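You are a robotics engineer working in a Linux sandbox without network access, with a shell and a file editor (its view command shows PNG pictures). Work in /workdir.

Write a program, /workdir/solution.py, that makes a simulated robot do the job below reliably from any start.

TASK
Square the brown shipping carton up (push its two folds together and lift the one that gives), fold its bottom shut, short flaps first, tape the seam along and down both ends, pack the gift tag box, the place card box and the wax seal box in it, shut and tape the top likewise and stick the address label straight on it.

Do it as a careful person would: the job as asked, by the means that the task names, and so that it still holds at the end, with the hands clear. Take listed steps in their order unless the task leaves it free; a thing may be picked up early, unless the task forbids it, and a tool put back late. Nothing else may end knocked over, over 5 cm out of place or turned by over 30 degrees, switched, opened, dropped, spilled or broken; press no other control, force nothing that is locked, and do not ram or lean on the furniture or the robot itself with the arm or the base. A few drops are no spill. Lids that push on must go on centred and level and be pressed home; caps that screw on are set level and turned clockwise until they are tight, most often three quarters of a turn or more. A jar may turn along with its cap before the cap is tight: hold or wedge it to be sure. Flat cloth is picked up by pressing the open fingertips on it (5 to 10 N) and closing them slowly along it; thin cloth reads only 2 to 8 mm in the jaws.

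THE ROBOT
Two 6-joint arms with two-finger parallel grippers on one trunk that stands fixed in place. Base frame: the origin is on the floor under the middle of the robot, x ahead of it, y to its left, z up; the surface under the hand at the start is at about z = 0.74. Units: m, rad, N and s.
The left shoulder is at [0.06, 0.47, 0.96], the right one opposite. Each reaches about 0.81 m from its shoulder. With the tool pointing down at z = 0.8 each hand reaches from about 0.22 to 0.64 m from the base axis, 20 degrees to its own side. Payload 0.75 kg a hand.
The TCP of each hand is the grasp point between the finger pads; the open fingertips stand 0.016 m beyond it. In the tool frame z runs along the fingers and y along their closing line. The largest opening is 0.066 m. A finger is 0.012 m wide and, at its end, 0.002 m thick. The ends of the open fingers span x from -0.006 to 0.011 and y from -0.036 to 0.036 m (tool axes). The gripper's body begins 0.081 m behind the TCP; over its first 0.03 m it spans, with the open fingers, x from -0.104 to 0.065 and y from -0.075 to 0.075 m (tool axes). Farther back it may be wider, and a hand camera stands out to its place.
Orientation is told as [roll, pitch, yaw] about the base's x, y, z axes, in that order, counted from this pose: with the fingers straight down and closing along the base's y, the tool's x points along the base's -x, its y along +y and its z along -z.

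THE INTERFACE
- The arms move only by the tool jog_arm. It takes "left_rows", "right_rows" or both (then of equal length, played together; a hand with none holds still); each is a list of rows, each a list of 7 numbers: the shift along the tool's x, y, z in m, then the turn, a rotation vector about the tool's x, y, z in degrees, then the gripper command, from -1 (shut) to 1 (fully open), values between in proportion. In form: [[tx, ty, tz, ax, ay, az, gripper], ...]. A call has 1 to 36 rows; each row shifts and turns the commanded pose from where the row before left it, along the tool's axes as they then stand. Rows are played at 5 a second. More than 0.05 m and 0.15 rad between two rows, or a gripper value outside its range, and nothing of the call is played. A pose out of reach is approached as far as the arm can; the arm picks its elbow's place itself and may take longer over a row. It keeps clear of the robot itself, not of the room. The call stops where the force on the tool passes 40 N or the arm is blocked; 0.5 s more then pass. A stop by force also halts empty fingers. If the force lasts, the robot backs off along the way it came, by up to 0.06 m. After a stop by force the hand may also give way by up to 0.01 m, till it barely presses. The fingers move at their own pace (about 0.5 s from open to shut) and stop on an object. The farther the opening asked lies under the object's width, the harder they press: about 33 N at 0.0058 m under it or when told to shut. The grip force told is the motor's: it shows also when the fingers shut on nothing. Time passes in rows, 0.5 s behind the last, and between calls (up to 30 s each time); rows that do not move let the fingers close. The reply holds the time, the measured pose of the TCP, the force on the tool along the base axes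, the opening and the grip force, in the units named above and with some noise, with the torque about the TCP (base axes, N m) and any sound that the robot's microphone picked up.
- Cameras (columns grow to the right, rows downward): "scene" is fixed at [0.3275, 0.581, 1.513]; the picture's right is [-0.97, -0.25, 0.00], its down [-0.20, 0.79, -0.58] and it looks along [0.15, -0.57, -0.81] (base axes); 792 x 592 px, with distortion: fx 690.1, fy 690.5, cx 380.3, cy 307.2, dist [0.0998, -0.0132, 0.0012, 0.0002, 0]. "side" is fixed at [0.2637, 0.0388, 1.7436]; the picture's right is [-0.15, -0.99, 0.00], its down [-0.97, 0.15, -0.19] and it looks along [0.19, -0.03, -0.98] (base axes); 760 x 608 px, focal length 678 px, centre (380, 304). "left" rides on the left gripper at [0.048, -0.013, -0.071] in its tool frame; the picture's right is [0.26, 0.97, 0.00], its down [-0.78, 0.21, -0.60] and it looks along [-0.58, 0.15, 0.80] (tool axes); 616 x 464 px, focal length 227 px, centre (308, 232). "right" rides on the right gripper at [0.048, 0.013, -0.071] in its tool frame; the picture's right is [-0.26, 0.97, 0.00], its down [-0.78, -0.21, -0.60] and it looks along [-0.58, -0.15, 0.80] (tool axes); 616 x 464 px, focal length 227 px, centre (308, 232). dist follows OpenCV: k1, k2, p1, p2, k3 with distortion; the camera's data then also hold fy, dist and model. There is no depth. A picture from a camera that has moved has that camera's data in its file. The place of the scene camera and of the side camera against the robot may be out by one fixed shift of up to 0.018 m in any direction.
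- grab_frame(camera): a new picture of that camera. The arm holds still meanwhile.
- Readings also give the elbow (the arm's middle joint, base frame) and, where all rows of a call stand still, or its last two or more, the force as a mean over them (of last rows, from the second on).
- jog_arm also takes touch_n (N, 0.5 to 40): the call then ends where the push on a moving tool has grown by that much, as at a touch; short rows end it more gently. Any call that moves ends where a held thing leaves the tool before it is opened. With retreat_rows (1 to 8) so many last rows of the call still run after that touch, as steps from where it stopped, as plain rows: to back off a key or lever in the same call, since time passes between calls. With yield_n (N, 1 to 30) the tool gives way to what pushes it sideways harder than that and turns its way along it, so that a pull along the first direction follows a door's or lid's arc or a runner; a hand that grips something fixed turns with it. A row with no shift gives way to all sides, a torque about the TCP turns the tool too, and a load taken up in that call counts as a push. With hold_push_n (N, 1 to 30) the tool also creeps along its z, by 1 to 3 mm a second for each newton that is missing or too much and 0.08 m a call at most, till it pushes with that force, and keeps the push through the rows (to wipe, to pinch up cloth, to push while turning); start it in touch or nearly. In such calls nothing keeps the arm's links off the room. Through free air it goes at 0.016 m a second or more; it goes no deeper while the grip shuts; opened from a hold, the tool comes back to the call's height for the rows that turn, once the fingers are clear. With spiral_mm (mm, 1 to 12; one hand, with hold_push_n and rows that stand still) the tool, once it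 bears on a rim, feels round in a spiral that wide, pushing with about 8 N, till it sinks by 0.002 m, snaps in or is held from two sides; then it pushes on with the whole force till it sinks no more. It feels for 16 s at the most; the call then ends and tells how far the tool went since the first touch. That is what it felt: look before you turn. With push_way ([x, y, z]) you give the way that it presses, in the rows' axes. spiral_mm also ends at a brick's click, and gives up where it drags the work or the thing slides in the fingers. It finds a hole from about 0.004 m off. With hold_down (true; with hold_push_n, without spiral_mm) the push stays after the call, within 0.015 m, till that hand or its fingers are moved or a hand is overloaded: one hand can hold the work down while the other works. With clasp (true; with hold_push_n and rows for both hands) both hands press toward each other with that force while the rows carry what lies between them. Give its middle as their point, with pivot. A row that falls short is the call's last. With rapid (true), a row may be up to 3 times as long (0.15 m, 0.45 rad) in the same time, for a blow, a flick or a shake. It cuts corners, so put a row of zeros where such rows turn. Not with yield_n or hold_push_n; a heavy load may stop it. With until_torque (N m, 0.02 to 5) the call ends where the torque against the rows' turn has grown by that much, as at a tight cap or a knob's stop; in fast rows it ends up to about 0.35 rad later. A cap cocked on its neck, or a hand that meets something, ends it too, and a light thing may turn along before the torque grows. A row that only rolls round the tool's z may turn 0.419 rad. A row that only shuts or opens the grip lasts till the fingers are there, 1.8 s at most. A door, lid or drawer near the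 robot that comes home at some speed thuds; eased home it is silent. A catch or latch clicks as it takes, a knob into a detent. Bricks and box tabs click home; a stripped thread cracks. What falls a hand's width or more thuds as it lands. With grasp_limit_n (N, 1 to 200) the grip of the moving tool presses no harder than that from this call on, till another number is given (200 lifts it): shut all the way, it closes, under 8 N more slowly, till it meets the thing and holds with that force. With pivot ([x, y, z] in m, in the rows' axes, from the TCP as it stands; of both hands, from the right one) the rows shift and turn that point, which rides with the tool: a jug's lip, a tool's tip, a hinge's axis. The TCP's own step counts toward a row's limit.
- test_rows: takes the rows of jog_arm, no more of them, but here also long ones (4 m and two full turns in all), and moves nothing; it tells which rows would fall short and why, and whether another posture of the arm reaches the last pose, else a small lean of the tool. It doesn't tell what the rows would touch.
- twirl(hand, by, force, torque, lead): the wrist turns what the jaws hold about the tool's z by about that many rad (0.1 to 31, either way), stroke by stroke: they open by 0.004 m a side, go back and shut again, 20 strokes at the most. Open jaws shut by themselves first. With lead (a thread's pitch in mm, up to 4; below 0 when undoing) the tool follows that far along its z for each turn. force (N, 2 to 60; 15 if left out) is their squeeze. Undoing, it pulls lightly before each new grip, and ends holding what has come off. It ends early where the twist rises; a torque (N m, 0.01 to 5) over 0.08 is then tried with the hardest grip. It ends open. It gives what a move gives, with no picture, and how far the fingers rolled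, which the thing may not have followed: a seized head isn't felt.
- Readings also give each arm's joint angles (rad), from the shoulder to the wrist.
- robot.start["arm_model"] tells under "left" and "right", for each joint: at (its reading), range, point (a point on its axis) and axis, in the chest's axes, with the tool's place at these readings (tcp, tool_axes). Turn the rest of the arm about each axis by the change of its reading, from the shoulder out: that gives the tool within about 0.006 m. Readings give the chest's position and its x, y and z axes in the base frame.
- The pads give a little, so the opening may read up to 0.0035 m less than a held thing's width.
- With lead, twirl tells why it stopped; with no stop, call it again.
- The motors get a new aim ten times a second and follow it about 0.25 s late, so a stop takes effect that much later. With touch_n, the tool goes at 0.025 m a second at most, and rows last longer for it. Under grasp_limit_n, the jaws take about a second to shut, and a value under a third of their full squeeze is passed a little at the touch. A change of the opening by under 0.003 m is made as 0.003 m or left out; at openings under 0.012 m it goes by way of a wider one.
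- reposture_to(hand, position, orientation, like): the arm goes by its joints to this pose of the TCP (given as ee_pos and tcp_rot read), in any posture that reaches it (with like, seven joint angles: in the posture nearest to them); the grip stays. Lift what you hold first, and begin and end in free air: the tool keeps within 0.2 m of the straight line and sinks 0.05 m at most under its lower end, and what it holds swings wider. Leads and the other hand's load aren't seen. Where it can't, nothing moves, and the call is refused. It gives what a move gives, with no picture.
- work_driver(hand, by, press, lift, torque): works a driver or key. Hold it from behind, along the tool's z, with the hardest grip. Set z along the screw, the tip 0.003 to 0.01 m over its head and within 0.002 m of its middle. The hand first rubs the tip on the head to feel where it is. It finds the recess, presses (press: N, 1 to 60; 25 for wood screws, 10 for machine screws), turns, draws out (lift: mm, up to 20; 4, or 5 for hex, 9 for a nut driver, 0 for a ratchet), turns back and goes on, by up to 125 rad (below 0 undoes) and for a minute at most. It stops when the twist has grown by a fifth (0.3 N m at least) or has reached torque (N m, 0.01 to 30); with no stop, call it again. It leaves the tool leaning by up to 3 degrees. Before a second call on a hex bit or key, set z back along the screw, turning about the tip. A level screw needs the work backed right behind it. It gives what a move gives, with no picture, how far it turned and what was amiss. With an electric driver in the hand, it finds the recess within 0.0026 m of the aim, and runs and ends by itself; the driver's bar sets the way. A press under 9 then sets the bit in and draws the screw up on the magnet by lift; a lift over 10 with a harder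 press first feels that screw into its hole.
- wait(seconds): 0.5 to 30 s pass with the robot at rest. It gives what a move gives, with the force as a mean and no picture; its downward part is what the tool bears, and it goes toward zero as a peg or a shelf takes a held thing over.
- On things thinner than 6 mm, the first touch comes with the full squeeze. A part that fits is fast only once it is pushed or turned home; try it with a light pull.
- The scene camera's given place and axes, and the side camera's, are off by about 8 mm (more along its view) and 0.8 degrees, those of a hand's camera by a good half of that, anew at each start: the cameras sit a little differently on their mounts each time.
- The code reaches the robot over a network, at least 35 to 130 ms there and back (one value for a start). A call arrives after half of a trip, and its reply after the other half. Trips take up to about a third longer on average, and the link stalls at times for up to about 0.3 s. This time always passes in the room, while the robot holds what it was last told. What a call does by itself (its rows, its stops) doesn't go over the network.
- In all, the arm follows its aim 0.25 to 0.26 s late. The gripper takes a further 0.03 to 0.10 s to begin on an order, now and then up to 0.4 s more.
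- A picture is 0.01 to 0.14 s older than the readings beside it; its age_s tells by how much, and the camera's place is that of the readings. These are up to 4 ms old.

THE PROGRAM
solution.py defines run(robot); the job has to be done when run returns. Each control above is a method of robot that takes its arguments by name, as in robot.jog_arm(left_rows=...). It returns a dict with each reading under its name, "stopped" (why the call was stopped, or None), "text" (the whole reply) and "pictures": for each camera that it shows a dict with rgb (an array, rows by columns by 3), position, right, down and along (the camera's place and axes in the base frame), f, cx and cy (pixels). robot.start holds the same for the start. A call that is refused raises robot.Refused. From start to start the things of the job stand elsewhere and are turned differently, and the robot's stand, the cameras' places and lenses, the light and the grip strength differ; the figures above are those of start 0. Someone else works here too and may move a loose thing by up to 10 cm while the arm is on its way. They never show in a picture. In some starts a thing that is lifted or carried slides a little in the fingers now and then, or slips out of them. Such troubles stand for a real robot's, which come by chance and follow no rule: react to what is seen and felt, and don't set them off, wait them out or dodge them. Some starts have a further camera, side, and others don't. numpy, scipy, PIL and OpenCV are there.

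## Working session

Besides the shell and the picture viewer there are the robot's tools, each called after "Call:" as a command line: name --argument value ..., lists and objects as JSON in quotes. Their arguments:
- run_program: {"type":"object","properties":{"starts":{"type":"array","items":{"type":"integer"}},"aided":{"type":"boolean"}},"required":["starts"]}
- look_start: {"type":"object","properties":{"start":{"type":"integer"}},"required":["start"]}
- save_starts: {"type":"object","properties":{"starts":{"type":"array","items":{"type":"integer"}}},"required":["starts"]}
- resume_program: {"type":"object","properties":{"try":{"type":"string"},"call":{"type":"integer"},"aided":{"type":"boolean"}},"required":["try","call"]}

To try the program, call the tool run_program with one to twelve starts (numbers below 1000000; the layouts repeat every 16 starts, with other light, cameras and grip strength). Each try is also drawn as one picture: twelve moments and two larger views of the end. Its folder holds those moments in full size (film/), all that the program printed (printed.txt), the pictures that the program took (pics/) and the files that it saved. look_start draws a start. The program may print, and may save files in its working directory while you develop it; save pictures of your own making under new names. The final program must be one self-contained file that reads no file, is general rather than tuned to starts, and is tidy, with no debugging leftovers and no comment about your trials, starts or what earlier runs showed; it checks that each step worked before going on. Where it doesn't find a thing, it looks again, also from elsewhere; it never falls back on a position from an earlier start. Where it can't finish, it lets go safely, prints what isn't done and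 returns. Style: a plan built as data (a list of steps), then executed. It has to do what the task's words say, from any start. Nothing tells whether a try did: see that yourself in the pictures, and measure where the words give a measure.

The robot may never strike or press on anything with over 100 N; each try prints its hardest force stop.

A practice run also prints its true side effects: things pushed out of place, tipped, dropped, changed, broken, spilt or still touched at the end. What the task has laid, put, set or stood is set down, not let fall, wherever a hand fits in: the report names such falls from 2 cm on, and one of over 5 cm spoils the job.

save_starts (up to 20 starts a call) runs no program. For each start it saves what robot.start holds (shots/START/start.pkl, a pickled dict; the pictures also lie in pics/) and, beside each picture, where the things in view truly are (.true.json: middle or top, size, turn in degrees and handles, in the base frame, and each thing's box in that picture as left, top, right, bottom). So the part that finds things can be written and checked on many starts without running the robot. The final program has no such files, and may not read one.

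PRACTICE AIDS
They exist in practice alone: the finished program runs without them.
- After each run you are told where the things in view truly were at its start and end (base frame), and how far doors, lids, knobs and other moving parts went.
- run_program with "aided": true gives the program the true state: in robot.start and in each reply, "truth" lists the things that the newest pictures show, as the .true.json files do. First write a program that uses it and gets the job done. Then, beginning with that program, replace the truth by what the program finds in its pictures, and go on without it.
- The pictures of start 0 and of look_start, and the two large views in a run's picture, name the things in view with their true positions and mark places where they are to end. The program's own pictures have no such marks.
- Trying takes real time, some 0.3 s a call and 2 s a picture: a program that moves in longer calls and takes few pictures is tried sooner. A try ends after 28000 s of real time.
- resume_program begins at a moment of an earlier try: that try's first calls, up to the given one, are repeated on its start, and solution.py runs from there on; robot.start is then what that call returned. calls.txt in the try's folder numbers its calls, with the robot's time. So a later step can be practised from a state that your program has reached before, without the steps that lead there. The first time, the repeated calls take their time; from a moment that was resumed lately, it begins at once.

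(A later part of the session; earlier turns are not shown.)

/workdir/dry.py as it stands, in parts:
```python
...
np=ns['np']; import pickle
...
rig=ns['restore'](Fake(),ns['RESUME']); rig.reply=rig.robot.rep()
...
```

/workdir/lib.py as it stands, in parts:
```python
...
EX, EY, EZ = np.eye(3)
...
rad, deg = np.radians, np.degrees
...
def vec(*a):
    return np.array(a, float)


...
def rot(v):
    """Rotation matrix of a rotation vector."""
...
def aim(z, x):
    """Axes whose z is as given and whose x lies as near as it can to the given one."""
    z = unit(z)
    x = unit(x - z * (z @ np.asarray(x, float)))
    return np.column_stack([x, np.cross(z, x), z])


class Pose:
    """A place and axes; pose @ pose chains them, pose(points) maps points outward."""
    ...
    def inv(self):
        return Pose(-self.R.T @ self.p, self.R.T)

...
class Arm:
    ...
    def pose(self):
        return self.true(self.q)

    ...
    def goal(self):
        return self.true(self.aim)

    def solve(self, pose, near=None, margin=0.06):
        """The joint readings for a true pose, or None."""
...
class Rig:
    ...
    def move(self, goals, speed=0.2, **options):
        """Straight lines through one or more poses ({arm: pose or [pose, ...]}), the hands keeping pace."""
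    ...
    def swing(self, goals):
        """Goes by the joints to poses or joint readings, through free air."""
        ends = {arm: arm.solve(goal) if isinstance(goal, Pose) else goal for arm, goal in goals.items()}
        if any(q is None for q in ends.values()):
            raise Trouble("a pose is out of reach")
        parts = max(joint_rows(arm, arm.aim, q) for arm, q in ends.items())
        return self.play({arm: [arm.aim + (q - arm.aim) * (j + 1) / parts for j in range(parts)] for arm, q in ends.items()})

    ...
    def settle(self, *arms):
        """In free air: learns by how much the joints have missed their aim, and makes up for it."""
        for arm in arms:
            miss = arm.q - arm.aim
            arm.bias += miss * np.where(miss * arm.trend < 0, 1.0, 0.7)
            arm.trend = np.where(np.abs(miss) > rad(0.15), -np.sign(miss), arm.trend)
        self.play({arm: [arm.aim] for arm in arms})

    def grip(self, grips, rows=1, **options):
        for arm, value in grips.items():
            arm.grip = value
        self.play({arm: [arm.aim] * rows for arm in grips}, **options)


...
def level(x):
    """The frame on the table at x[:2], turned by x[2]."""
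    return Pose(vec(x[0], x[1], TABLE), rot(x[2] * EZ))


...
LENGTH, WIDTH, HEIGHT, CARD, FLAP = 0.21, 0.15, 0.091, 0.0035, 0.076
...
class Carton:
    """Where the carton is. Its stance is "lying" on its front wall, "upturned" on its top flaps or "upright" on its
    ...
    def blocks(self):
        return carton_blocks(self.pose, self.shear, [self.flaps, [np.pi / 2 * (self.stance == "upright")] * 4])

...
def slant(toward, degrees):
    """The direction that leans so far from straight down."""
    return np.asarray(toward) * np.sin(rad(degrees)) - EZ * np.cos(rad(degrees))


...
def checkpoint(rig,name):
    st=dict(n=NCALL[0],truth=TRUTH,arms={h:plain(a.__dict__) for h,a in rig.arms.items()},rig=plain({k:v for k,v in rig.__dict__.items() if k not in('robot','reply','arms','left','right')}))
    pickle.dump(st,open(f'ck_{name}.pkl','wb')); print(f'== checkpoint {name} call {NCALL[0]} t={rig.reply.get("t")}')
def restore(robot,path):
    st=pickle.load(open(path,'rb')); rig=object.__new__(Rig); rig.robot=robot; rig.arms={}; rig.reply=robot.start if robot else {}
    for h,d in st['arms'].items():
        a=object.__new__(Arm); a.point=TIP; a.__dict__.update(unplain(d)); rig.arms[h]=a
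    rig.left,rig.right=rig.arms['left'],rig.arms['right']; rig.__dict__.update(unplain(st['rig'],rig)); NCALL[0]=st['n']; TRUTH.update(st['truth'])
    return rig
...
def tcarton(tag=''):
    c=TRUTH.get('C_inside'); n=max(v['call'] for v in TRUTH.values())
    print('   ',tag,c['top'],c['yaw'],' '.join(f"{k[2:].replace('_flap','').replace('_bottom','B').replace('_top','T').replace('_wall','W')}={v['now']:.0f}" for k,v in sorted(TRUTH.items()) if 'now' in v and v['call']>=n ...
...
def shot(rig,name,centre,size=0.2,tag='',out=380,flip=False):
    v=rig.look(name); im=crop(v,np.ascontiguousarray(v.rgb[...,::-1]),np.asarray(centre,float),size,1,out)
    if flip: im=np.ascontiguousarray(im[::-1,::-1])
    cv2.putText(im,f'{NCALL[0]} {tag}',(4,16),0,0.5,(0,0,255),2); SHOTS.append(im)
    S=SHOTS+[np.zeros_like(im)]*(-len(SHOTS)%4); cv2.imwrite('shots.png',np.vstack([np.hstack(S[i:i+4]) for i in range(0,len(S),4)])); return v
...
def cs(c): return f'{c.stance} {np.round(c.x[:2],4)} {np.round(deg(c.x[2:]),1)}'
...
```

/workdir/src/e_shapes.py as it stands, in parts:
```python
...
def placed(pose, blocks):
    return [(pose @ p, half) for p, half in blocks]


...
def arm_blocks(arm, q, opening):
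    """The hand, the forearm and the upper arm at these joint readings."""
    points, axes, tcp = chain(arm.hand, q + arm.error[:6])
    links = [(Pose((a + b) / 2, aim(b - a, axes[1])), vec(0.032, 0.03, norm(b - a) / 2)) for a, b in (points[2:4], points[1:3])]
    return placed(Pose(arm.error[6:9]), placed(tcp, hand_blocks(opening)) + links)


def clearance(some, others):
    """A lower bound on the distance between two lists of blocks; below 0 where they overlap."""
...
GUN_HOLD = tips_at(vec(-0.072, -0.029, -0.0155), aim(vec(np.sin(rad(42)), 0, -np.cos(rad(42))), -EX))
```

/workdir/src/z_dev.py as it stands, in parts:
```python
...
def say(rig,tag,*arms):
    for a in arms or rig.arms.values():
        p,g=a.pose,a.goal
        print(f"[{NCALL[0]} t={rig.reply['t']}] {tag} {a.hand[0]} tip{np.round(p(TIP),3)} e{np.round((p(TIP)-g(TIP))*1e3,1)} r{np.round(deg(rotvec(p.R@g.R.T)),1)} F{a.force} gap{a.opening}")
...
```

View /workdir/v/a.png

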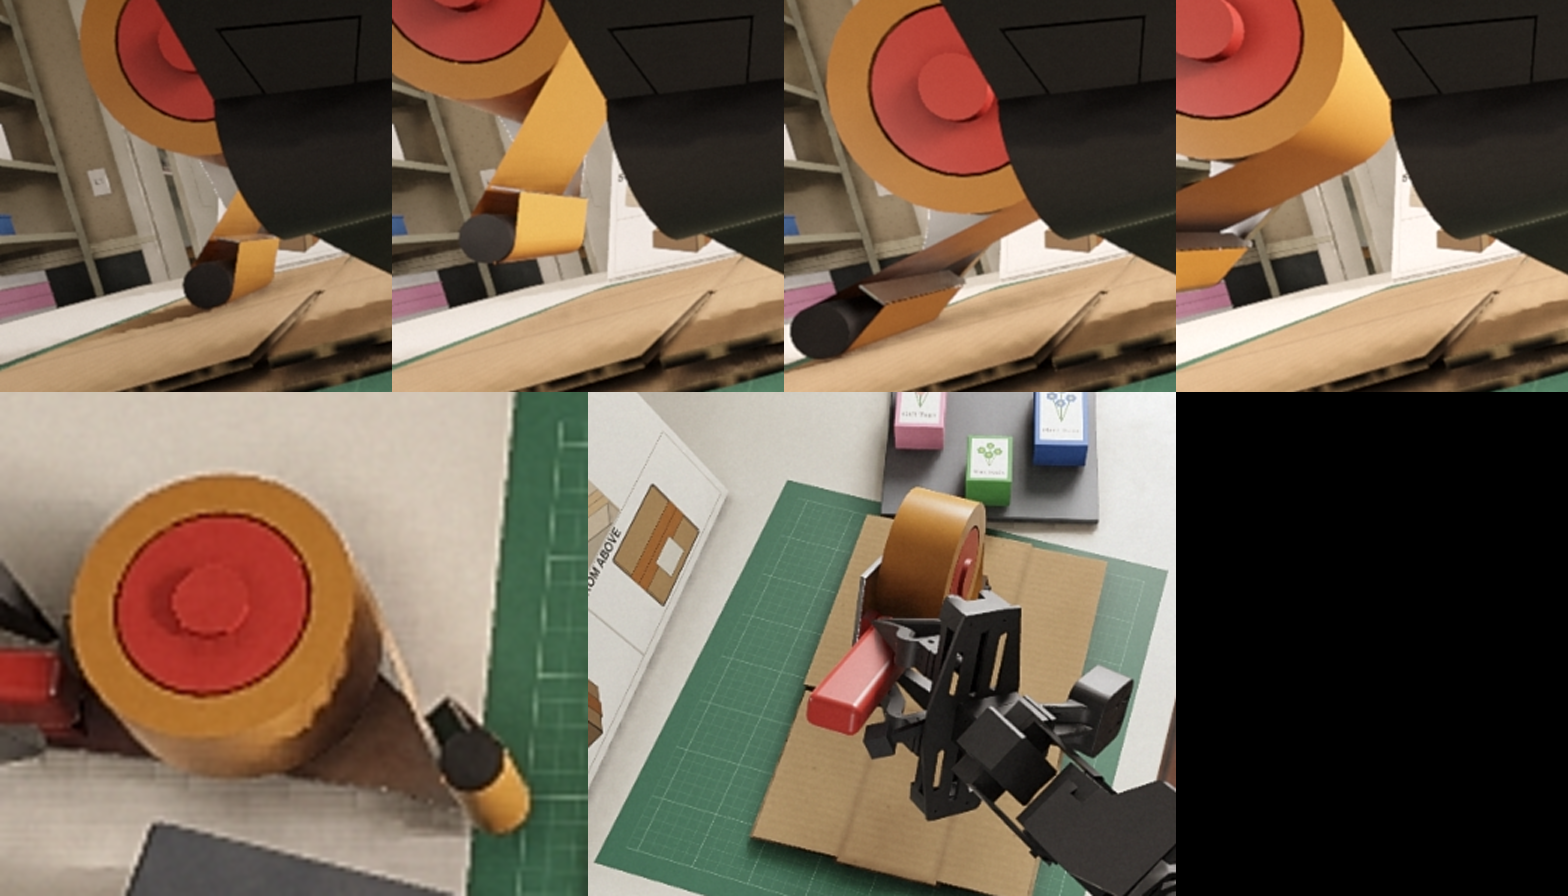

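```bash
cd /workdir && cat >> src/z_dev.py <<'EOF'

def gunpose(p,phi,t):
    a=-(np.cos(rad(phi))*t+np.sin(rad(phi))*EZ); c=np.cross(EZ,t)
    Rg=np.column_stack([a,np.cross(c,a),c]); return Pose(p-Rg@ROLLER,Rg)@GUN_HOLD
def opening(a): return 0.002+0.064*(a.grip+1)/2
def clr(rig,blocks,tag='',gun=True):
    L,R=rig.left,rig.right
    A=arm_blocks(L,L.aim,0.022 if gun else opening(L)); B=arm_blocks(R,R.aim,opening(R)); G=placed(L.goal@GUN_HOLD.inv(),GUN_BLOCKS) if gun else []
    print(f'   clr {tag} LR {clearance(A+G,B)*1e3:.0f} Lc {clearance(A[8:],blocks)*1e3:.0f} Rc {clearance(B[8:],blocks)*1e3:.0f}',f'Gc {clearance(G[:6]+G[7:],blocks)*1e3:.0f}' if gun else '','qL',np.round(deg(L.aim)),'qR',np.round(deg(R.aim)))
def tgun(rig,tag=''):
    g=TRUTH['red_tape_gun']; P=rig.left.pose@GUN_HOLD.inv(); print('   gun',tag,np.round((np.array(g['centre'])-P((-0.035,-0.014,0)))*1e3),g['yaw'],g['tilt'],'roller',np.round(P(ROLLER),4))
EOF
cat > e.py <<'EOF'
RESUME='/workdir/runs/043_start15/ck_long.pkl'
def main(rig):
    L,R=rig.left,rig.right; H=GUN_HOLD
    c=Carton('upturned',rig.cx); u,w=c.u,c.w; t=-u
    shut=Carton('upturned',np.r_[c.x[:4],[rad(90)]*4]).blocks()
    top=c.level.p+(c.rim+CARD/2)*EZ
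    G=Pose(vec(0.594,0.295,0.769),rot(rad(-90)*EZ))
    L.grip=0.4
    rig.swing({L:G@H+0.12*EZ}); rig.move({L:G@H+0.045*EZ}); rig.settle(L); rig.move({L:G@H},0.1)
    rig.grip({L:-1},4); say(rig,'shut',L)
    L.load=(0.4,H.inv()((-0.005,-0.008,-0.003))); L.point=H.inv()(ROLLER)
    rig.move({L:G@H+0.25*EZ},0.15)
    rig.swing({L:gunpose(top+0.1*EZ+0.08*t,30,t)}); clr(rig,c.blocks(),'up')
    R.grip=-1
    RR=aim(slant(w,68),EZ); E=vec(-0.001,0,0.016)
    def hold(du,h): return Pose(top+du*u+0.028*w+h*EZ-RR@E,RR)
    rig.swing({R:R.solve(hold(-0.02,0.09)+0.1*u,vec(0,0,0,-1.5,1.2,-1.5))}); clr(rig,c.blocks(),'R')
    rig.move({L:gunpose(top+0.1*EZ+0.13*u,30,t)}); clr(rig,c.blocks(),'over')
    rig.swing({L:gunpose(top+0.06*EZ+0.14*u,72,t)}); clr(rig,c.blocks(),'72')
EOF
./mk e.py && python3 dry.py -v | cut -c1-250
```

```text
[167 t=7.0] shut l tip[0.565 0.367 0.754] e[-0.  0.  0.] r[ 0.  0. -0.] F[0. 0. 0.] gap0.02
   clr up LR 208 Lc 200 Rc 260 Gc 108 qL [ 49. -29. 130. -68.  29. -36.] qR [ 52. -12. 106.  -3.  63.  -5.]
   clr R LR 68 Lc 200 Rc 47 Gc 108 qL [ 49. -29. 130. -68.  29. -36.] qR [ 60.  23.  94. -92.  39. -76.]
   clr over LR -31 Lc 133 Rc 47 Gc 108 qL [ 61.  10.  90. -70.  40. -31.] qR [ 60.  23.  94. -92.  39. -76.]
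         ~~~~~~~~~~^^^^^
  File "solution.py", line 980, in main
    rig.swing({L:gunpose(top+0.06*EZ+0.14*u,72,t)}); clr(rig,c.blocks(),'72')
    ~~~~~~~~~^^^^^^^^^^^^^^^^^^^^^^^^^^^^^^^^^^^^^^
  File "solution.py", line 487, in swing
    raise Trouble("a pose is out of reach")
Trouble: a pose is out of reach
```

```bash
cd /workdir && cat > t.py <<'EOF'
from lib import *
rig=restore(None,'/workdir/runs/043_start15/ck_long.pkl')
L,R=rig.left,rig.right
for x in (rig.cx[:4],vec(0.44,0.03,rad(-110),rad(90)),vec(0.44,0.03,rad(-135),rad(90))):
  c=Carton('upturned',x); top=c.level.p+(c.rim+CARD/2)*EZ
  print(cs(c))
  for sgn in (-1,1):
    t=sgn*c.u
    for s,h in ((-0.121,-0.045),(-0.11,0.0125),(0,0.0125),(0.11,0.0125),(0.121,-0.045)):
        row=[]
        for phi in range(-20,121,10):
            q=L.solve(gunpose(top+s*t+h*EZ,phi,t),vec(0,0,0,0,1,0))
            row.append('  .   ' if q is None else f'{deg(q[3]):4.0f}/{abs(deg(q[4])):<2.0f}'[:7].ljust(6))
        print(sgn,f'{s:6.3f}',' '.join(row))
EOF
python3 t.py | cut -c1-200
```

```text
upturned [0.4341 0.0284] [-73.2  87.4   0.    0.    0.    0. ]
-1 -0.121   36/93 -145/83 -143/71 -137/58 -124/46 -103/39  -79/40  -60/49  -50/62   .      .      .      .      .      .   
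-1 -0.110   36/90 -145/79 -141/65 -133/51 -116/41  -91/37  -69/42  -54/53  -46/68   .      .      .      .      .      .   
-1  0.000 -150/10   28/92 -151/74 -144/55 -128/40 -102/34  -76/37  -60/46  -51/57  -46/70  -45/86   .      .      .      .   
-1  0.110   .    -170/11   10/84   15/53 -146/32 -107/25  -74/30  -59/41  -52/52  -48/63  -46/74  -46/85  -48/97   .      .   
-1  0.121   .      .      .      10/78 -160/50 -135/32  -99/29  -73/35  -60/45  -53/56  -49/66  -48/77  -48/88  -50/10   .   
1 -0.121   .      .      .      .      .      .      .      .      .      .      .      .      40/11   42/11   44/10
1 -0.110   .      .      .      .      .      .      .      .      .      .      .      .      .      46/11   47/11
1  0.000   .      .      .      .      .      .      .      .      .      .      .      .      .      55/12   53/10
1  0.110   .      .      .      .      .      .      .      .      .      .      .      .      .      .      .   
1  0.121   .      .      .      .      .      .      .      .      .      .      .      .      .      .      .   
upturned [0.44 0.03] [-110.   90.    0.    0.    0.    0.]
-1 -0.121  -24/88  -28/78  -31/66  -33/52  -37/37  -43/22  -70/7    -7/11  -24/26  -30/40  -33/56   .      .      .      .   
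-1 -0.110  -26/84  -30/73  -35/60  -40/46  -49/31  -68/18 -129/11   -0/20  -16/34  -24/49  -29/65   .      .      .      .   
-1  0.000  -42/89  -47/79  -52/68  -58/56  -67/44  -81/32 -106/24 -144/22    4/28  -15/38  -26/50  -33/61  -39/73   .      .   
-1  0.110  -58/91  -63/83  -68/74  106/66   99/57   89/48 -105/39 -124/33 -150/31    5/34  -15/41  -28/49  -38/58  -45/66  -52/73
-1  0.121  -59/94  116/86  112/78  108/69  103/60   97/50   88/40 -108/30 -136/23    9/24  -17/30  -33/39  -43/49  -50/58  -55/66
1 -0.121   .      .      .      .      .      .      .      .      .      .      .      .      .      .      .   
1 -0.110   .      .      .      .      .      .      .      .      .      .      .      .      .      .      .   
1  0.000   .      .      .      .      .      .      .      .      .      .      .      .      .      .      .   
1  0.110   .      .      .      .      .      .      .      .      .      .      .      .      .      .      .   
1  0.121   .      .      .      .      .      .      .      .      .      .      .      .      .      .      .   
upturned [0.44 0.03] [-135.   90.    0.    0.    0.    0.]
-1 -0.121  -56/86  -62/79  -67/72  107/64  101/56   93/47  -99/38 -117/31 -142/27   11/29  -11/35  -26/43  -36/51  -44/60  -51/68
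-1 -0.110  -57/84  -64/77  -70/70  -78/63   94/56   83/49 -110/42   52/38 -149/37   10/39   -7/45  -21/52  -32/59  -40/67  -48/74
-1  0.000  -67/87  -74/82  -80/77  -87/72   86/67   78/61   68/56   57/51   43/46 -154/43   .      -9/44  -25/48  -38/53  -49/58
-1  0.110   .      .     -87/84  -94/81   80/78   73/74   65/69   57/64   48/58   36/52   23/47   .     168/41  -30/42  -46/45
-1  0.121   .      .      .     -93/82   81/78   75/73   68/67   61/60   53/53   43/45   29/38   10/33  166/31  -37/33  -55/38
1 -0.121   .      .      .      .      .      .      .      .      .      .      .      .      .      .      .   
1 -0.110   .      .      .      .      .      .      .      .      .      .      .      .      .      .      .   
1  0.000   .      .      .      .      .      .      .      .      .      .      .      .      .      .      .   
1  0.110   .      .      .      .      .      .      .      .      .      .      .      .      .      .      .   
1  0.121   .      .      .      .      .      .      .      .      .      .      .      .      .      .      .   
```

```bash
cd /workdir && cat > e.py <<'EOF'
RESUME='/workdir/runs/043_start15/ck_long.pkl'
def main(rig):
    L,R=rig.left,rig.right; H=GUN_HOLD
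    c=Carton('upturned',rig.cx); u,w=c.u,c.w; t=-u
    shut=Carton('upturned',np.r_[c.x[:4],[rad(90)]*4]).blocks()
    top=c.level.p+(c.rim+CARD/2)*EZ
    G=Pose(vec(0.594,0.295,0.769),rot(rad(-90)*EZ))
    L.grip=0.4
    rig.swing({L:G@H+0.12*EZ}); rig.move({L:G@H+0.045*EZ}); rig.settle(L); rig.move({L:G@H},0.1)
    rig.grip({L:-1},4); say(rig,'shut',L)
    L.load=(0.4,H.inv()((-0.005,-0.008,-0.003))); L.point=H.inv()(ROLLER)
    rig.move({L:G@H+0.25*EZ},0.15)
    rig.swing({L:gunpose(top+0.12*EZ-0.1*u,40,t)}); clr(rig,c.blocks(),'up')
    R.grip=-1
    RR=aim(slant(w,68),EZ); E=vec(-0.001,0,0.016)
    def hold(du,h,dw=0.028): return Pose(top+du*u+dw*w+h*EZ-RR@E,RR)
    rig.swing({R:R.solve(hold(-0.02,0.075,-0.03)+0.1*u,vec(0,0,0,-1.5,1.2,-1.5))}); clr(rig,c.blocks(),'R')
    rig.move({R:hold(-0.02,0.06)}); rig.settle(R); R.point=vec(-0.012,0,-0.012); R.push=-12*EZ
    rig.move({R:hold(-0.02,0.0)},0.05); say(rig,'hold',R); clr(rig,shut,'hold'); shot(rig,'scene',top,0.4,'hold'); tcarton()
    rig.move({L:gunpose(top+0.11*EZ+0.13*u,45,t)}); clr(rig,shut,'over')
    rig.move({L:gunpose(top+0.03*EZ+0.145*u,56,t)},0.1); rig.settle(L); clr(rig,shut,'56'); say(rig,'ready'); 
    shot(rig,'scene',top,0.4,'ready'); shot(rig,'side',top,0.4,'ready'); shot(rig,'right',top+0.1*u,0.3,'ready',flip=True); tgun(rig); tcarton()
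    checkpoint(rig,'ready')
    rig.move({L:gunpose(top-0.018*EZ+0.135*u,56,t)},0.05); say(rig,'beside',L); clr(rig,shut,'beside')
    L.push=5*t; rig.move({L:gunpose(top-0.018*EZ+0.12*u,56,t)},0.03); say(rig,'wall',L); tgun(rig); tcarton(); shot(rig,'side',top+0.1*u,0.25,'wall')
    rig.move({L:gunpose(top-0.0*EZ+0.12*u,56,t)},0.03); say(rig,'edge',L); tgun(rig)
    for a in (30,60,90):
        n=np.cos(rad(a))*u+np.sin(rad(a))*EZ; L.push=-6*n
        rig.move({L:gunpose(top+0.104*u-0.002*EZ+0.014*n,56,t)},0.03)
    say(rig,'top',L); tgun(rig); shot(rig,'right',top+0.1*u,0.25,'top',flip=True)
    rig.move({L:gunpose(top+0.04*u+0.012*EZ,56,t)},0.04); say(rig,'along',L); clr(rig,shut,'along'); tgun(rig); tcarton()
    shot(rig,'right',top+0.08*u,0.25,'along',flip=True); shot(rig,'side',top+0.08*u,0.25,'along')
    checkpoint(rig,'along')
EOF
./mk e.py && python3 dry.py -v | grep -E "clr|dry|Trouble|line" | cut -c1-250
```

```text
   clr up LR 199 Lc 241 Rc 260 Gc 135 qL [ 51. -27. 116. -48.  42. -65.] qR [ 52. -12. 106.  -3.  63.  -5.]
   clr R LR 83 Lc 241 Rc 82 Gc 135 qL [ 51. -27. 116. -48.  42. -65.] qR [ 65.  18. 106. -97.  43. -66.]
   clr hold LR 43 Lc 241 Rc 5 Gc 180 qL [ 51. -27. 116. -48.  42. -65.] qR [ 68.  44.  76. -91.  46. -72.]
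   clr over LR 74 Lc 228 Rc 5 Gc 174 qL [ 63.  21.  59. -48.  59. -69.] qR [ 68.  44.  76. -91.  46. -72.]
   clr 56 LR 48 Lc 177 Rc 5 Gc 99 qL [ 64.  38.  39. -45.  69. -79.] qR [ 68.  44.  76. -91.  46. -72.]
   clr beside LR 12 Lc 132 Rc 5 Gc 51 qL [ 64.  34.  57. -50.  61. -69.] qR [ 68.  44.  76. -91.  46. -72.]
   clr along LR -3 Lc 160 Rc 5 Gc 81 qL [ 62.  13.  84. -52.  55. -64.] qR [ 68.  44.  76. -91.  46. -72.]
dry ok, t= 35.2
```

```bash
cd /workdir && sed -i 's/hold(-0.02,/hold(-0.04,/g; s/top+0.04\*u+0.012/top+0.05*u+0.012/' e.py && ./mk e.py && python3 dry.py -v | grep -E "clr|dry|Trouble|line" | cut -c1-250
```

```text
   clr up LR 199 Lc 241 Rc 260 Gc 135 qL [ 51. -27. 116. -48.  42. -65.] qR [ 52. -12. 106.  -3.  63.  -5.]
   clr R LR 76 Lc 241 Rc 82 Gc 135 qL [ 51. -27. 116. -48.  42. -65.] qR [ 67.  20. 102. -94.  45. -68.]
   clr hold LR 43 Lc 241 Rc 5 Gc 180 qL [ 51. -27. 116. -48.  42. -65.] qR [ 70.  47.  70. -88.  47. -75.]
   clr over LR 88 Lc 228 Rc 5 Gc 174 qL [ 63.  21.  59. -48.  59. -69.] qR [ 70.  47.  70. -88.  47. -75.]
   clr 56 LR 52 Lc 177 Rc 5 Gc 99 qL [ 64.  38.  39. -45.  69. -79.] qR [ 70.  47.  70. -88.  47. -75.]
   clr beside LR 14 Lc 132 Rc 5 Gc 51 qL [ 64.  34.  57. -50.  61. -69.] qR [ 70.  47.  70. -88.  47. -75.]
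   clr along LR 6 Lc 160 Rc 5 Gc 81 qL [ 62.  15.  81. -52.  56. -65.] qR [ 70.  47.  70. -88.  47. -75.]
dry ok, t= 35.0
```

Call:
resume_program --try "043_start15" --call 167 --aided true

```text
start 15: the program ran to its end; ended at 280 s after 29 calls; force stops 0; side effects: order back bottom is still touched; order gun is still touched; picture: runs/044_start15/film.png
truly, at the start (base frame, m): brown shipping carton middle [0.482, 0.034, 0.742], turned -87.0 degrees; gift tag box middle [0.605, -0.354, 0.764], turned -165.0 degrees; brown shipping carton inside top [0.443, 0.032, 0.818], turned -87.0 degrees; place card box middle [0.462, -0.381, 0.763], turned -165.0 degrees; wax seal box middle [0.513, -0.29, 0.766], turned -165.0 degrees; address label middle [0.383, 0.266, 0.815], turned -103.0 degrees; brown shipping carton left bottom flap middle [0.401, 0.06, 0.748], turned to 0.0 degrees (shut 90.0, open 0.0); brown shipping carton front bottom flap middle [0.399, 0.029, 0.742], turned to 0.0 degrees (shut 90.0, open 0.0); brown shipping carton left wall middle [0.481, 0.064, 0.748], turned to 2.0 degrees (shut 90.0, open 0.0); label feeder middle [0.427, 0.256, 0.777], turned -103.0 degrees; brown shipping carton back bottom flap middle [0.406, -0.12, 0.751], turned to 0.0 degrees (shut 90.0, open 0.0); brown shipping carton left top flap middle [0.561, 0.068, 0.748], turned to 0.0 degrees (shut 90.0, open 0.0); brown shipping carton front top flap middle [0.566, 0.038, 0.742], turned to 0.0 degrees (shut 90.0, open 0.0); brown shipping carton back wall middle [0.49, -0.116, 0.751], turned to 178.0 degrees (shut 90.0, open 0.0); brown shipping carton back top flap middle [0.574, -0.112, 0.751], turned to 0.0 degrees (shut 90.0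, open 0.0); red tape gun middle [0.58, 0.33, 0.769], turned -90.0 degrees
truly, at the end (base frame, m): brown shipping carton middle [0.354, 0.022, 0.861], turned -76.0 degrees; gift tag box middle [0.605, -0.354, 0.764], turned -165.0 degrees; brown shipping carton inside top [0.429, 0.041, 0.901], turned -76.0 degrees; place card box middle [0.462, -0.381, 0.763], turned -165.0 degrees; wax seal box middle [0.511, -0.267, 0.766], turned -166.0 degrees; address label middle [0.383, 0.266, 0.815], turned -103.0 degrees; brown shipping carton left bottom flap middle [0.411, 0.104, 0.902], turned to 91.3 degrees (shut 90.0, open 0.0); brown shipping carton back bottom flap middle [0.468, 0.044, 0.907], turned to 90.4 degrees (shut 90.0, open 0.0); brown shipping carton front bottom flap middle [0.391, 0.031, 0.907], turned to 90.0 degrees (shut 90.0, open 0.0); red tape gun middle [0.429, 0.014, 1.066], turned -74.0 degrees; brown shipping carton left wall middle [0.403, 0.141, 0.861], turned to 87.4 degrees (shut 90.0, open 0.0); brown shipping carton back wall middle [0.505, 0.053, 0.861], turned to 92.6 degrees (shut 90.0, open 0.0); brown shipping carton right bottom flap middle [0.448, -0.029, 0.903], turned to 90.9 degrees (shut 90.0, open 0.0); brown shipping carton left top flap middle [0.403, 0.141, 0.782], turned to 0.2 degrees (shut 90.0, open 0.0); brown shipping carton right wall middle [0.456, -0.066, 0.861], turned to 87.4 degrees (shut 90.0, open 0.0); brown shipping carton back top flap middle [0.503, 0.053, 0.778], turned to 2.8 degrees (shut 90.0, open 0.0)
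truly, parts that move: brown shipping carton left bottom flap turns from 90 (shut) to 0 (open) degrees: 0 at the start, 0 to 91.4 on the way, 91.3 at the end; brown shipping carton front bottom flap turns from 90 (shut) to 0 (open) degrees: 0 at the start, -1.4 to 90.4 on the way, 90 at the end; brown shipping carton left wall turns from 90 (shut) to 0 (open) degrees: 2 at the start, 2 to 90.8 on the way, 87.4 at the end; brown shipping carton back bottom flap turns from 90 (shut) to 0 (open) degrees: 0 at the start, -1.4 to 90.4 on the way, 90.4 at the end; brown shipping carton left top flap turns from 90 (shut) to 0 (open) degrees: 0 at the start, 0 to 0.2 on the way, 0.2 at the end; brown shipping carton front top flap turns from 90 (shut) to 0 (open) degrees: 0 at the start, 0 to 4.3 on the way, 1 at the end; brown shipping carton back wall turns from 90 (shut) to 0 (open) degrees: 178 at the start, 89.2 to 178 on the way, 92.6 at the end; brown shipping carton back top flap turns from 90 (shut) to 0 (open) degrees: 0 at the start, -2.2 to 3.6 on the way, 2.8 at the end
```

```bash
cd /workdir && ./last | grep -v clr
```

```text
## runs/044_start15
[172 t=249.7] shut l tip[0.567 0.368 0.752] e[ 2.2  0.7 -1.7] r[ 0.1 -0.2  0. ] F[-8.6  0.3  4.4] gap0.022
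[178 t=264.6] hold r tip[0.449 0.078 0.916] e[-2.3  2.6  2.8] r[ 0.5 -0.4 -0.1] F[-0.5  3.9 13.7] gap0.0
     [0.435, 0.034, 0.901] -73.0 backB=90 backT=4 backW=93 frontB=90 leftB=91 leftT=0 leftW=87 rightB=91 rightW=87
[182 t=269.4] ready l tip[ 0.469 -0.035  1.103] e[-0.7 -0.1 -0.2] r[ 0.2  0.1 -0. ] F[ 3.3 -7.9 -4.8] gap0.022
[182 t=269.4] ready r tip[0.449 0.078 0.916] e[-2.2  2.8  2.7] r[ 0.4 -0.6  0.1] F[-0.5  1.9 14.3] gap0.0
   gun  [-6. -2.  1.] -73.0 90 roller [ 0.475  -0.1099  0.9382]
     [0.435, 0.034, 0.901] -73.0 backB=90 backT=4 backW=93 frontB=90 leftB=91 leftT=0 leftW=87 rightB=91 rightW=87
== checkpoint ready call 185 t=269.4
[186 t=271.7] beside l tip[ 0.467 -0.028  1.048] e[ 0.1 -2.5 -7.7] r[ 0.7  0.1 -0.4] F[ 10.1 -21.6  -2.4] gap0.022
[187 t=272.9] wall l tip[ 0.463 -0.015  1.054] e[ 0.6 -4.1 -1.3] r[-1.3  0.1  0.5] F[ 10.1 -22.5  -1.5] gap0.022
   gun  [-6. -2.  1.] -73.0 90 roller [ 0.4698 -0.0944  0.8912]
     [0.435, 0.034, 0.901] -73.0 backB=90 backT=4 backW=93 frontB=90 leftB=91 leftT=0 leftW=87 rightB=91 rightW=87
[189]   >> ['heard: rip']
[189 t=274.4] edge l tip[ 0.462 -0.014  1.068] e[-0.4 -2.3 -5.3] r[-0.8  0.4  0.5] F[ 1.7 -5.7 -9.7] gap0.022
   gun  [-6. -2.  1.] -73.0 89 roller [ 0.468  -0.0912  0.9046]
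[192 t=277.4] top l tip[ 0.451 -0.007  1.073] e[ -6.7 -10.9 -12.4] r[-1.8  1.2  0. ] F[  8.9 -20.7  -0.7] gap0.0217
   gun  [-6. -2.  2.] -75.0 88 roller [ 0.4539 -0.0874  0.9108]
[194]   >> ['heard: rip, rip']
[194 t=279.7] along l tip[0.441 0.052 1.086] e[-1.1 -3.3  0.3] r[-1.  -0.   0.4] F[  4.6 -12.7   2.7] gap0.0217
   gun  [-7. -2.  2.] -74.0 89 roller [ 0.448  -0.0256  0.9224]
     [0.429, 0.041, 0.901] -76.0 backB=90 backT=3 backW=93 frontB=90 leftB=91 leftT=0 leftW=87 rightB=91 rightW=87
== checkpoint along call 196 t=279.7
```

View /workdir/v/s.png

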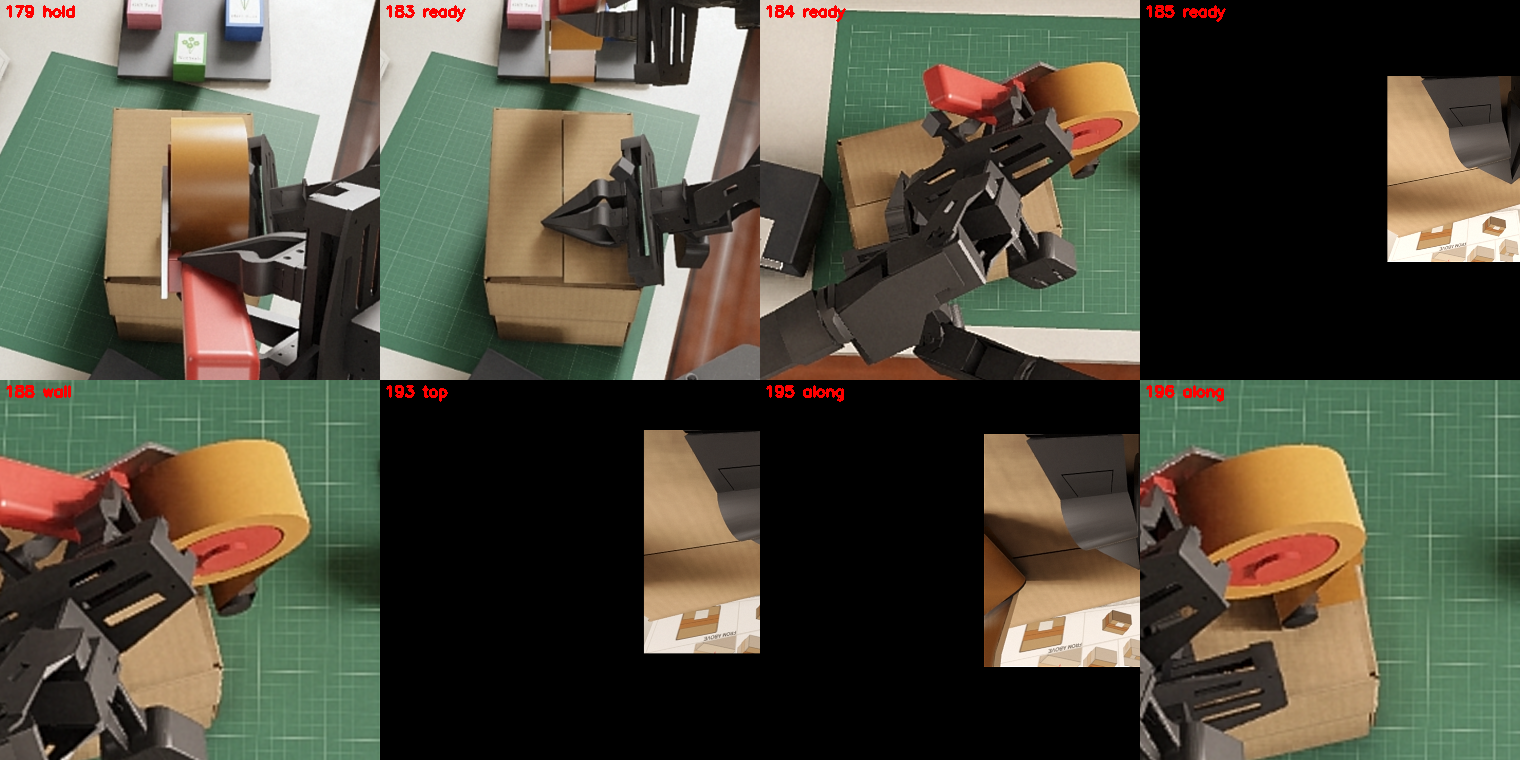

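```bash
cd /workdir
cat > e.py <<'EOF'
RESUME='/workdir/runs/044_start15/ck_along.pkl'
def main(rig):
    L,R=rig.left,rig.right; H=GUN_HOLD
    c=Carton('upturned',np.r_[0.435,0.038,rad(-76),rad(87.4),[rad(90)]*4]); u,w=c.u,c.w; t=-u
    shut=c.blocks()
    top=c.level.p+(c.rim+CARD/2)*EZ
    RR=aim(slant(w,68),EZ); E=vec(-0.001,0,0.016)
    def hold(du,h,dw=0.028): return Pose(top+du*u+dw*w+h*EZ-RR@E,RR)
    L.push=-10*EZ; rig.move({L:gunpose(top+0.06*u+0.012*EZ,56,t)},0.04)
    R.push=0*EZ; rig.move({R:hold(-0.03,0.02)},0.05); tcarton('holder off'); clr(rig,shut,'off')
    rig.move({R:hold(-0.03,0.02,-0.06)},0.1); clr(rig,shut,'back'); shot(rig,'scene',top,0.3,'off')
    rig.move({R:hold(0.06,0.02,-0.06)},0.1); clr(rig,shut,'right')
    L.push=-10*EZ+2*t
    for s,phi in ((0,50),(-0.08,42)):
        rig.move({L:gunpose(top+s*u+0.012*EZ,phi,t)},0.04); say(rig,'along',L); clr(rig,shut,'along'); tgun(rig); tcarton()
    shot(rig,'side',top,0.3,'along'); shot(rig,'right',top,0.4,'along',flip=True)
    rig.move({R:hold(0.06,0.015)},0.1); R.push=-14*EZ; rig.move({R:hold(0.06,0)},0.05); clr(rig,shut,'hold'); tcarton()
    rig.move({L:gunpose(top-0.104*u+0.012*EZ,42,t)},0.04)
    for a in (30,60,90):
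        n=np.sin(rad(a))*t+np.cos(rad(a))*EZ; L.push=-5*n+2*np.cross(np.cross(EZ,t),n)
        rig.move({L:gunpose(top+0.104*t-0.002*EZ+0.016*n,42,t)},0.03)
    say(rig,'corner',L); tgun(rig); tcarton(); shot(rig,'scene',top+0.1*t,0.25,'corner')
    rig.move({L:gunpose(top+0.12*t-0.045*EZ,42,t)},0.03); say(rig,'down',L); tgun(rig); tcarton(); clr(rig,shut,'down'); shot(rig,'scene',top+0.1*t,0.25,'down')
    checkpoint(rig,'down')
    for phi in (55,68,80):
        rig.move({L:gunpose(top+(0.12+0.0003*(phi-50))*t-0.045*EZ,phi,t)},0.05); say(rig,f'phi{phi}',L); tgun(rig); tcarton(); clr(rig,shut,'cut'); shot(rig,'scene',top+0.1*t,0.25,f'phi{phi}')
EOF
./mk e.py && python3 dry.py -v | grep -E "clr|dry|Trouble|line" | cut -c1-250
```

```text
   clr off LR 5 Lc 160 Rc 20 Gc 81 qL [ 61.  14.  83. -51.  53. -68.] qR [ 70.  47.  66. -83.  51. -80.]
   clr back LR 36 Lc 160 Rc 77 Gc 81 qL [ 61.  14.  83. -51.  53. -68.] qR [ 78.  38.  83. -87.  57. -69.]
   clr right LR 27 Lc 160 Rc 77 Gc 81 qL [ 61.  14.  83. -51.  53. -68.] qR [ 72.  26. 105. -97.  52. -56.]
   clr along LR 33 Lc 151 Rc 77 Gc 78 qL [ 57.  -1. 106. -59.  41. -55.] qR [ 72.  26. 105. -97.  52. -56.]
   clr along LR 89 Lc 157 Rc 77 Gc 74 qL [ 48. -19. 130. -71.  27. -40.] qR [ 72.  26. 105. -97.  52. -56.]
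   clr hold LR 42 Lc 157 Rc 5 Gc 74 qL [ 48. -19. 130. -71.  27. -40.] qR [  63.   36.   90. -100.   44.  -61.]
   clr down LR 82 Lc 149 Rc 5 Gc 31 qL [  43.  -21.  143. -100.   21.  -11.] qR [  63.   36.   90. -100.   44.  -61.]
   clr cut LR 65 Lc 143 Rc 5 Gc 26 qL [ 50. -15. 129. -65.  34. -53.] qR [  63.   36.   90. -100.   44.  -61.]
   clr cut LR 41 Lc 138 Rc 5 Gc 22 qL [ 55.  -7. 115. -53.  48. -71.] qR [  63.   36.   90. -100.   44.  -61.]
   clr cut LR 20 Lc 134 Rc 5 Gc 16 qL [ 59.   4. 100. -49.  61. -83.] qR [  63.   36.   90. -100.   44.  -61.]
dry ok, t= 26.799999999999997
```

Call:
resume_program --try "044_start15" --call 196 --aided true

```text
start 15: the program ran to its end; ended at 309 s after 24 calls; force stops 0; side effects: order back bottom is still touched; order gun is still touched; picture: runs/045_start15/film.png
truly, at the start (base frame, m): brown shipping carton middle [0.482, 0.034, 0.742], turned -87.0 degrees; gift tag box middle [0.605, -0.354, 0.764], turned -165.0 degrees; brown shipping carton inside top [0.443, 0.032, 0.818], turned -87.0 degrees; place card box middle [0.462, -0.381, 0.763], turned -165.0 degrees; wax seal box middle [0.513, -0.29, 0.766], turned -165.0 degrees; address label middle [0.383, 0.266, 0.815], turned -103.0 degrees; brown shipping carton left bottom flap middle [0.401, 0.06, 0.748], turned to 0.0 degrees (shut 90.0, open 0.0); brown shipping carton front bottom flap middle [0.399, 0.029, 0.742], turned to 0.0 degrees (shut 90.0, open 0.0); brown shipping carton left wall middle [0.481, 0.064, 0.748], turned to 2.0 degrees (shut 90.0, open 0.0); label feeder middle [0.427, 0.256, 0.777], turned -103.0 degrees; brown shipping carton back bottom flap middle [0.406, -0.12, 0.751], turned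 to 0.0 degrees (shut 90.0, open 0.0); brown shipping carton left top flap middle [0.561, 0.068, 0.748], turned to 0.0 degrees (shut 90.0, open 0.0); brown shipping carton front top flap middle [0.566, 0.038, 0.742], turned to 0.0 degrees (shut 90.0, open 0.0); brown shipping carton back wall middle [0.49, -0.116, 0.751], turned to 178.0 degrees (shut 90.0, open 0.0); brown shipping carton back top flap middle [0.574, -0.112, 0.751], turned to 0.0 degrees (shut 90.0, open 0.0); red tape gun middle [0.58, 0.33, 0.769], turned -90.0 degrees
truly, at the end (base frame, m): brown shipping carton middle [0.354, 0.022, 0.861], turned -76.0 degrees; gift tag box middle [0.605, -0.354, 0.764], turned -165.0 degrees; brown shipping carton inside top [0.429, 0.04, 0.901], turned -76.0 degrees; place card box middle [0.462, -0.381, 0.763], turned -165.0 degrees; wax seal box middle [0.511, -0.267, 0.766], turned -166.0 degrees; address label middle [0.383, 0.266, 0.815], turned -103.0 degrees; brown shipping carton right bottom flap middle [0.448, -0.029, 0.903], turned to 90.9 degrees (shut 90.0, open 0.0); brown shipping carton back bottom flap middle [0.468, 0.044, 0.907], turned to 90.3 degrees (shut 90.0, open 0.0); red tape gun middle [0.405, 0.146, 1.016], turned -98.0 degrees; brown shipping carton right wall middle [0.456, -0.066, 0.861], turned to 87.4 degrees (shut 90.0, open 0.0); brown shipping carton front bottom flap middle [0.391, 0.031, 0.907], turned to 90.0 degrees (shut 90.0, open 0.0); brown shipping carton back wall middle [0.505, 0.053, 0.861], turned to 92.6 degrees (shut 90.0, open 0.0); brown shipping carton left bottom flap middle [0.411, 0.104, 0.902], turned to 91.3 degrees (shut 90.0, open 0.0); brown shipping carton back top flap middle [0.503, 0.053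, 0.778], turned to 2.7 degrees (shut 90.0, open 0.0); brown shipping carton left wall middle [0.403, 0.141, 0.861], turned to 87.4 degrees (shut 90.0, open 0.0); brown shipping carton front top flap middle [0.355, 0.022, 0.778], turned to 1.0 degrees (shut 90.0, open 0.0)
truly, parts that move: brown shipping carton left bottom flap turns from 90 (shut) to 0 (open) degrees: 0 at the start, 0 to 91.3 on the way, 91.3 at the end; brown shipping carton front bottom flap turns from 90 (shut) to 0 (open) degrees: 0 at the start, 0 to 90 on the way, 90 at the end; brown shipping carton left wall turns from 90 (shut) to 0 (open) degrees: 2 at the start, 2 to 87.4 on the way, 87.4 at the end; brown shipping carton back bottom flap turns from 90 (shut) to 0 (open) degrees: 0 at the start, 0 to 90.4 on the way, 90.3 at the end; brown shipping carton left top flap turns from 90 (shut) to 0 (open) degrees: 0 at the start, 0 to 0.2 on the way, 0.2 at the end; brown shipping carton front top flap turns from 90 (shut) to 0 (open) degrees: 0 at the start, 0 to 1.1 on the way, 1 at the end; brown shipping carton back wall turns from 90 (shut) to 0 (open) degrees: 178 at the start, 92.6 to 178 on the way, 92.6 at the end; brown shipping carton back top flap turns from 90 (shut) to 0 (open) degrees: 0 at the start, -0.1 to 3.6 on the way, 2.7 at the end
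```

```bash
cd /workdir && ./last | grep -v clr
```

```text
## runs/045_start15
    holder off [0.429, 0.041, 0.901] -76.0 backB=90 backT=3 backW=93 frontB=90 leftB=91 leftT=0 leftW=87 rightB=91 rightW=87
[202]   >> ['heard: rip, rip']
[202 t=288.6] along l tip[0.429 0.13  1.078] e[0.8 0.6 0.8] r[-0.7 -0.   0.4] F[ 3.2 -6.   6.4] gap0.0217
   gun  [-6. -1.  1.] -77.0 89 roller [0.4365 0.0368 0.9227]
     [0.429, 0.041, 0.901] -76.0 backB=90 backW=93 frontB=90 frontT=1 leftB=91 leftW=87 rightB=91 rightT=0 rightW=87
[203]   >> ['heard: rip, rip, rip']
[203 t=291.8] along l tip[0.405 0.229 1.064] e[0.9 1.2 1.2] r[-0.6  0.1  0.7] F[ 3.4 -4.9  6.5] gap0.0217
   gun  [-6. -1.  2.] -76.0 89 roller [0.4177 0.1155 0.9231]
     [0.429, 0.041, 0.901] -76.0 backB=90 backW=93 frontB=90 frontT=1 leftB=91 leftW=87 rightB=91 rightT=0 rightW=87
     [0.429, 0.041, 0.901] -76.0 backB=90 backT=3 backW=93 frontB=90 leftB=91 leftW=87 rightB=91 rightT=0 rightW=87
[208]   >> ['heard: rip']
[211 t=299.1] corner l tip[0.392 0.261 1.045] e[-1.6 -5.3 -3.8] r[ 0.2  0.3 -0.4] F[-0.8  0.5  1. ] gap0.022
   gun  [-6. -1.  2.] -78.0 89 roller [0.4028 0.1496 0.9025]
     [0.429, 0.041, 0.901] -76.0 backB=90 backT=3 backW=93 frontB=90 leftB=91 leftW=87 rightB=91 rightT=0 rightW=87
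[213 t=301.5] down l tip[0.393 0.261 1.003] e[-0.8 -5.5 -3. ] r[ 0.3  0.4 -0.6] F[0.2 0.9 0.4] gap0.022
   gun  [-6. -1.  2.] -78.0 89 roller [0.403  0.1495 0.8602]
     [0.429, 0.041, 0.901] -76.0 backB=90 backT=3 backW=93 frontB=90 frontT=1 leftB=91 leftW=87 rightB=91 rightW=87
== checkpoint down call 214 t=301.5
[215]   >> ['heard: snap']
[215 t=304.0] phi55 l tip[0.4   0.231 1.023] e[-1.7 -3.1 -4.6] r[0.  0.4 0.1] F[-4.3  9.8 -5.2] gap0.022
   gun  [-6. -2.  2.] -79.0 88 roller [0.4028 0.1528 0.8591]
     [0.429, 0.041, 0.901] -76.0 backB=90 backT=3 backW=93 frontB=90 frontT=1 leftB=91 leftW=87 rightB=91 rightW=87
[217 t=306.4] phi68 l tip[0.411 0.201 1.039] e[ 0.4  0.6 -1.4] r[0.1 0.2 0.4] F[-4.8 11.5 -3.2] gap0.022
   gun  [-7. -1.  2.] -80.0 88 roller [0.4047 0.1604 0.8623]
     [0.429, 0.041, 0.901] -76.0 backB=90 backT=3 backW=93 frontB=90 frontT=1 leftB=91 leftW=87 rightB=91 rightW=87
[219 t=308.7] phi80 l tip[0.423 0.172 1.049] e[3.8 4.2 4.3] r[ 0.3 -0.6  0.4] F[-6.3 12.9 -0.1] gap0.022
   gun  [-8. -1.  1.] -98.0 87 roller [0.4095 0.1682 0.8679]
     [0.429, 0.041, 0.901] -76.0 backB=90 backT=3 backW=93 frontB=90 frontT=1 leftB=91 leftW=87 rightB=91 rightW=87
```

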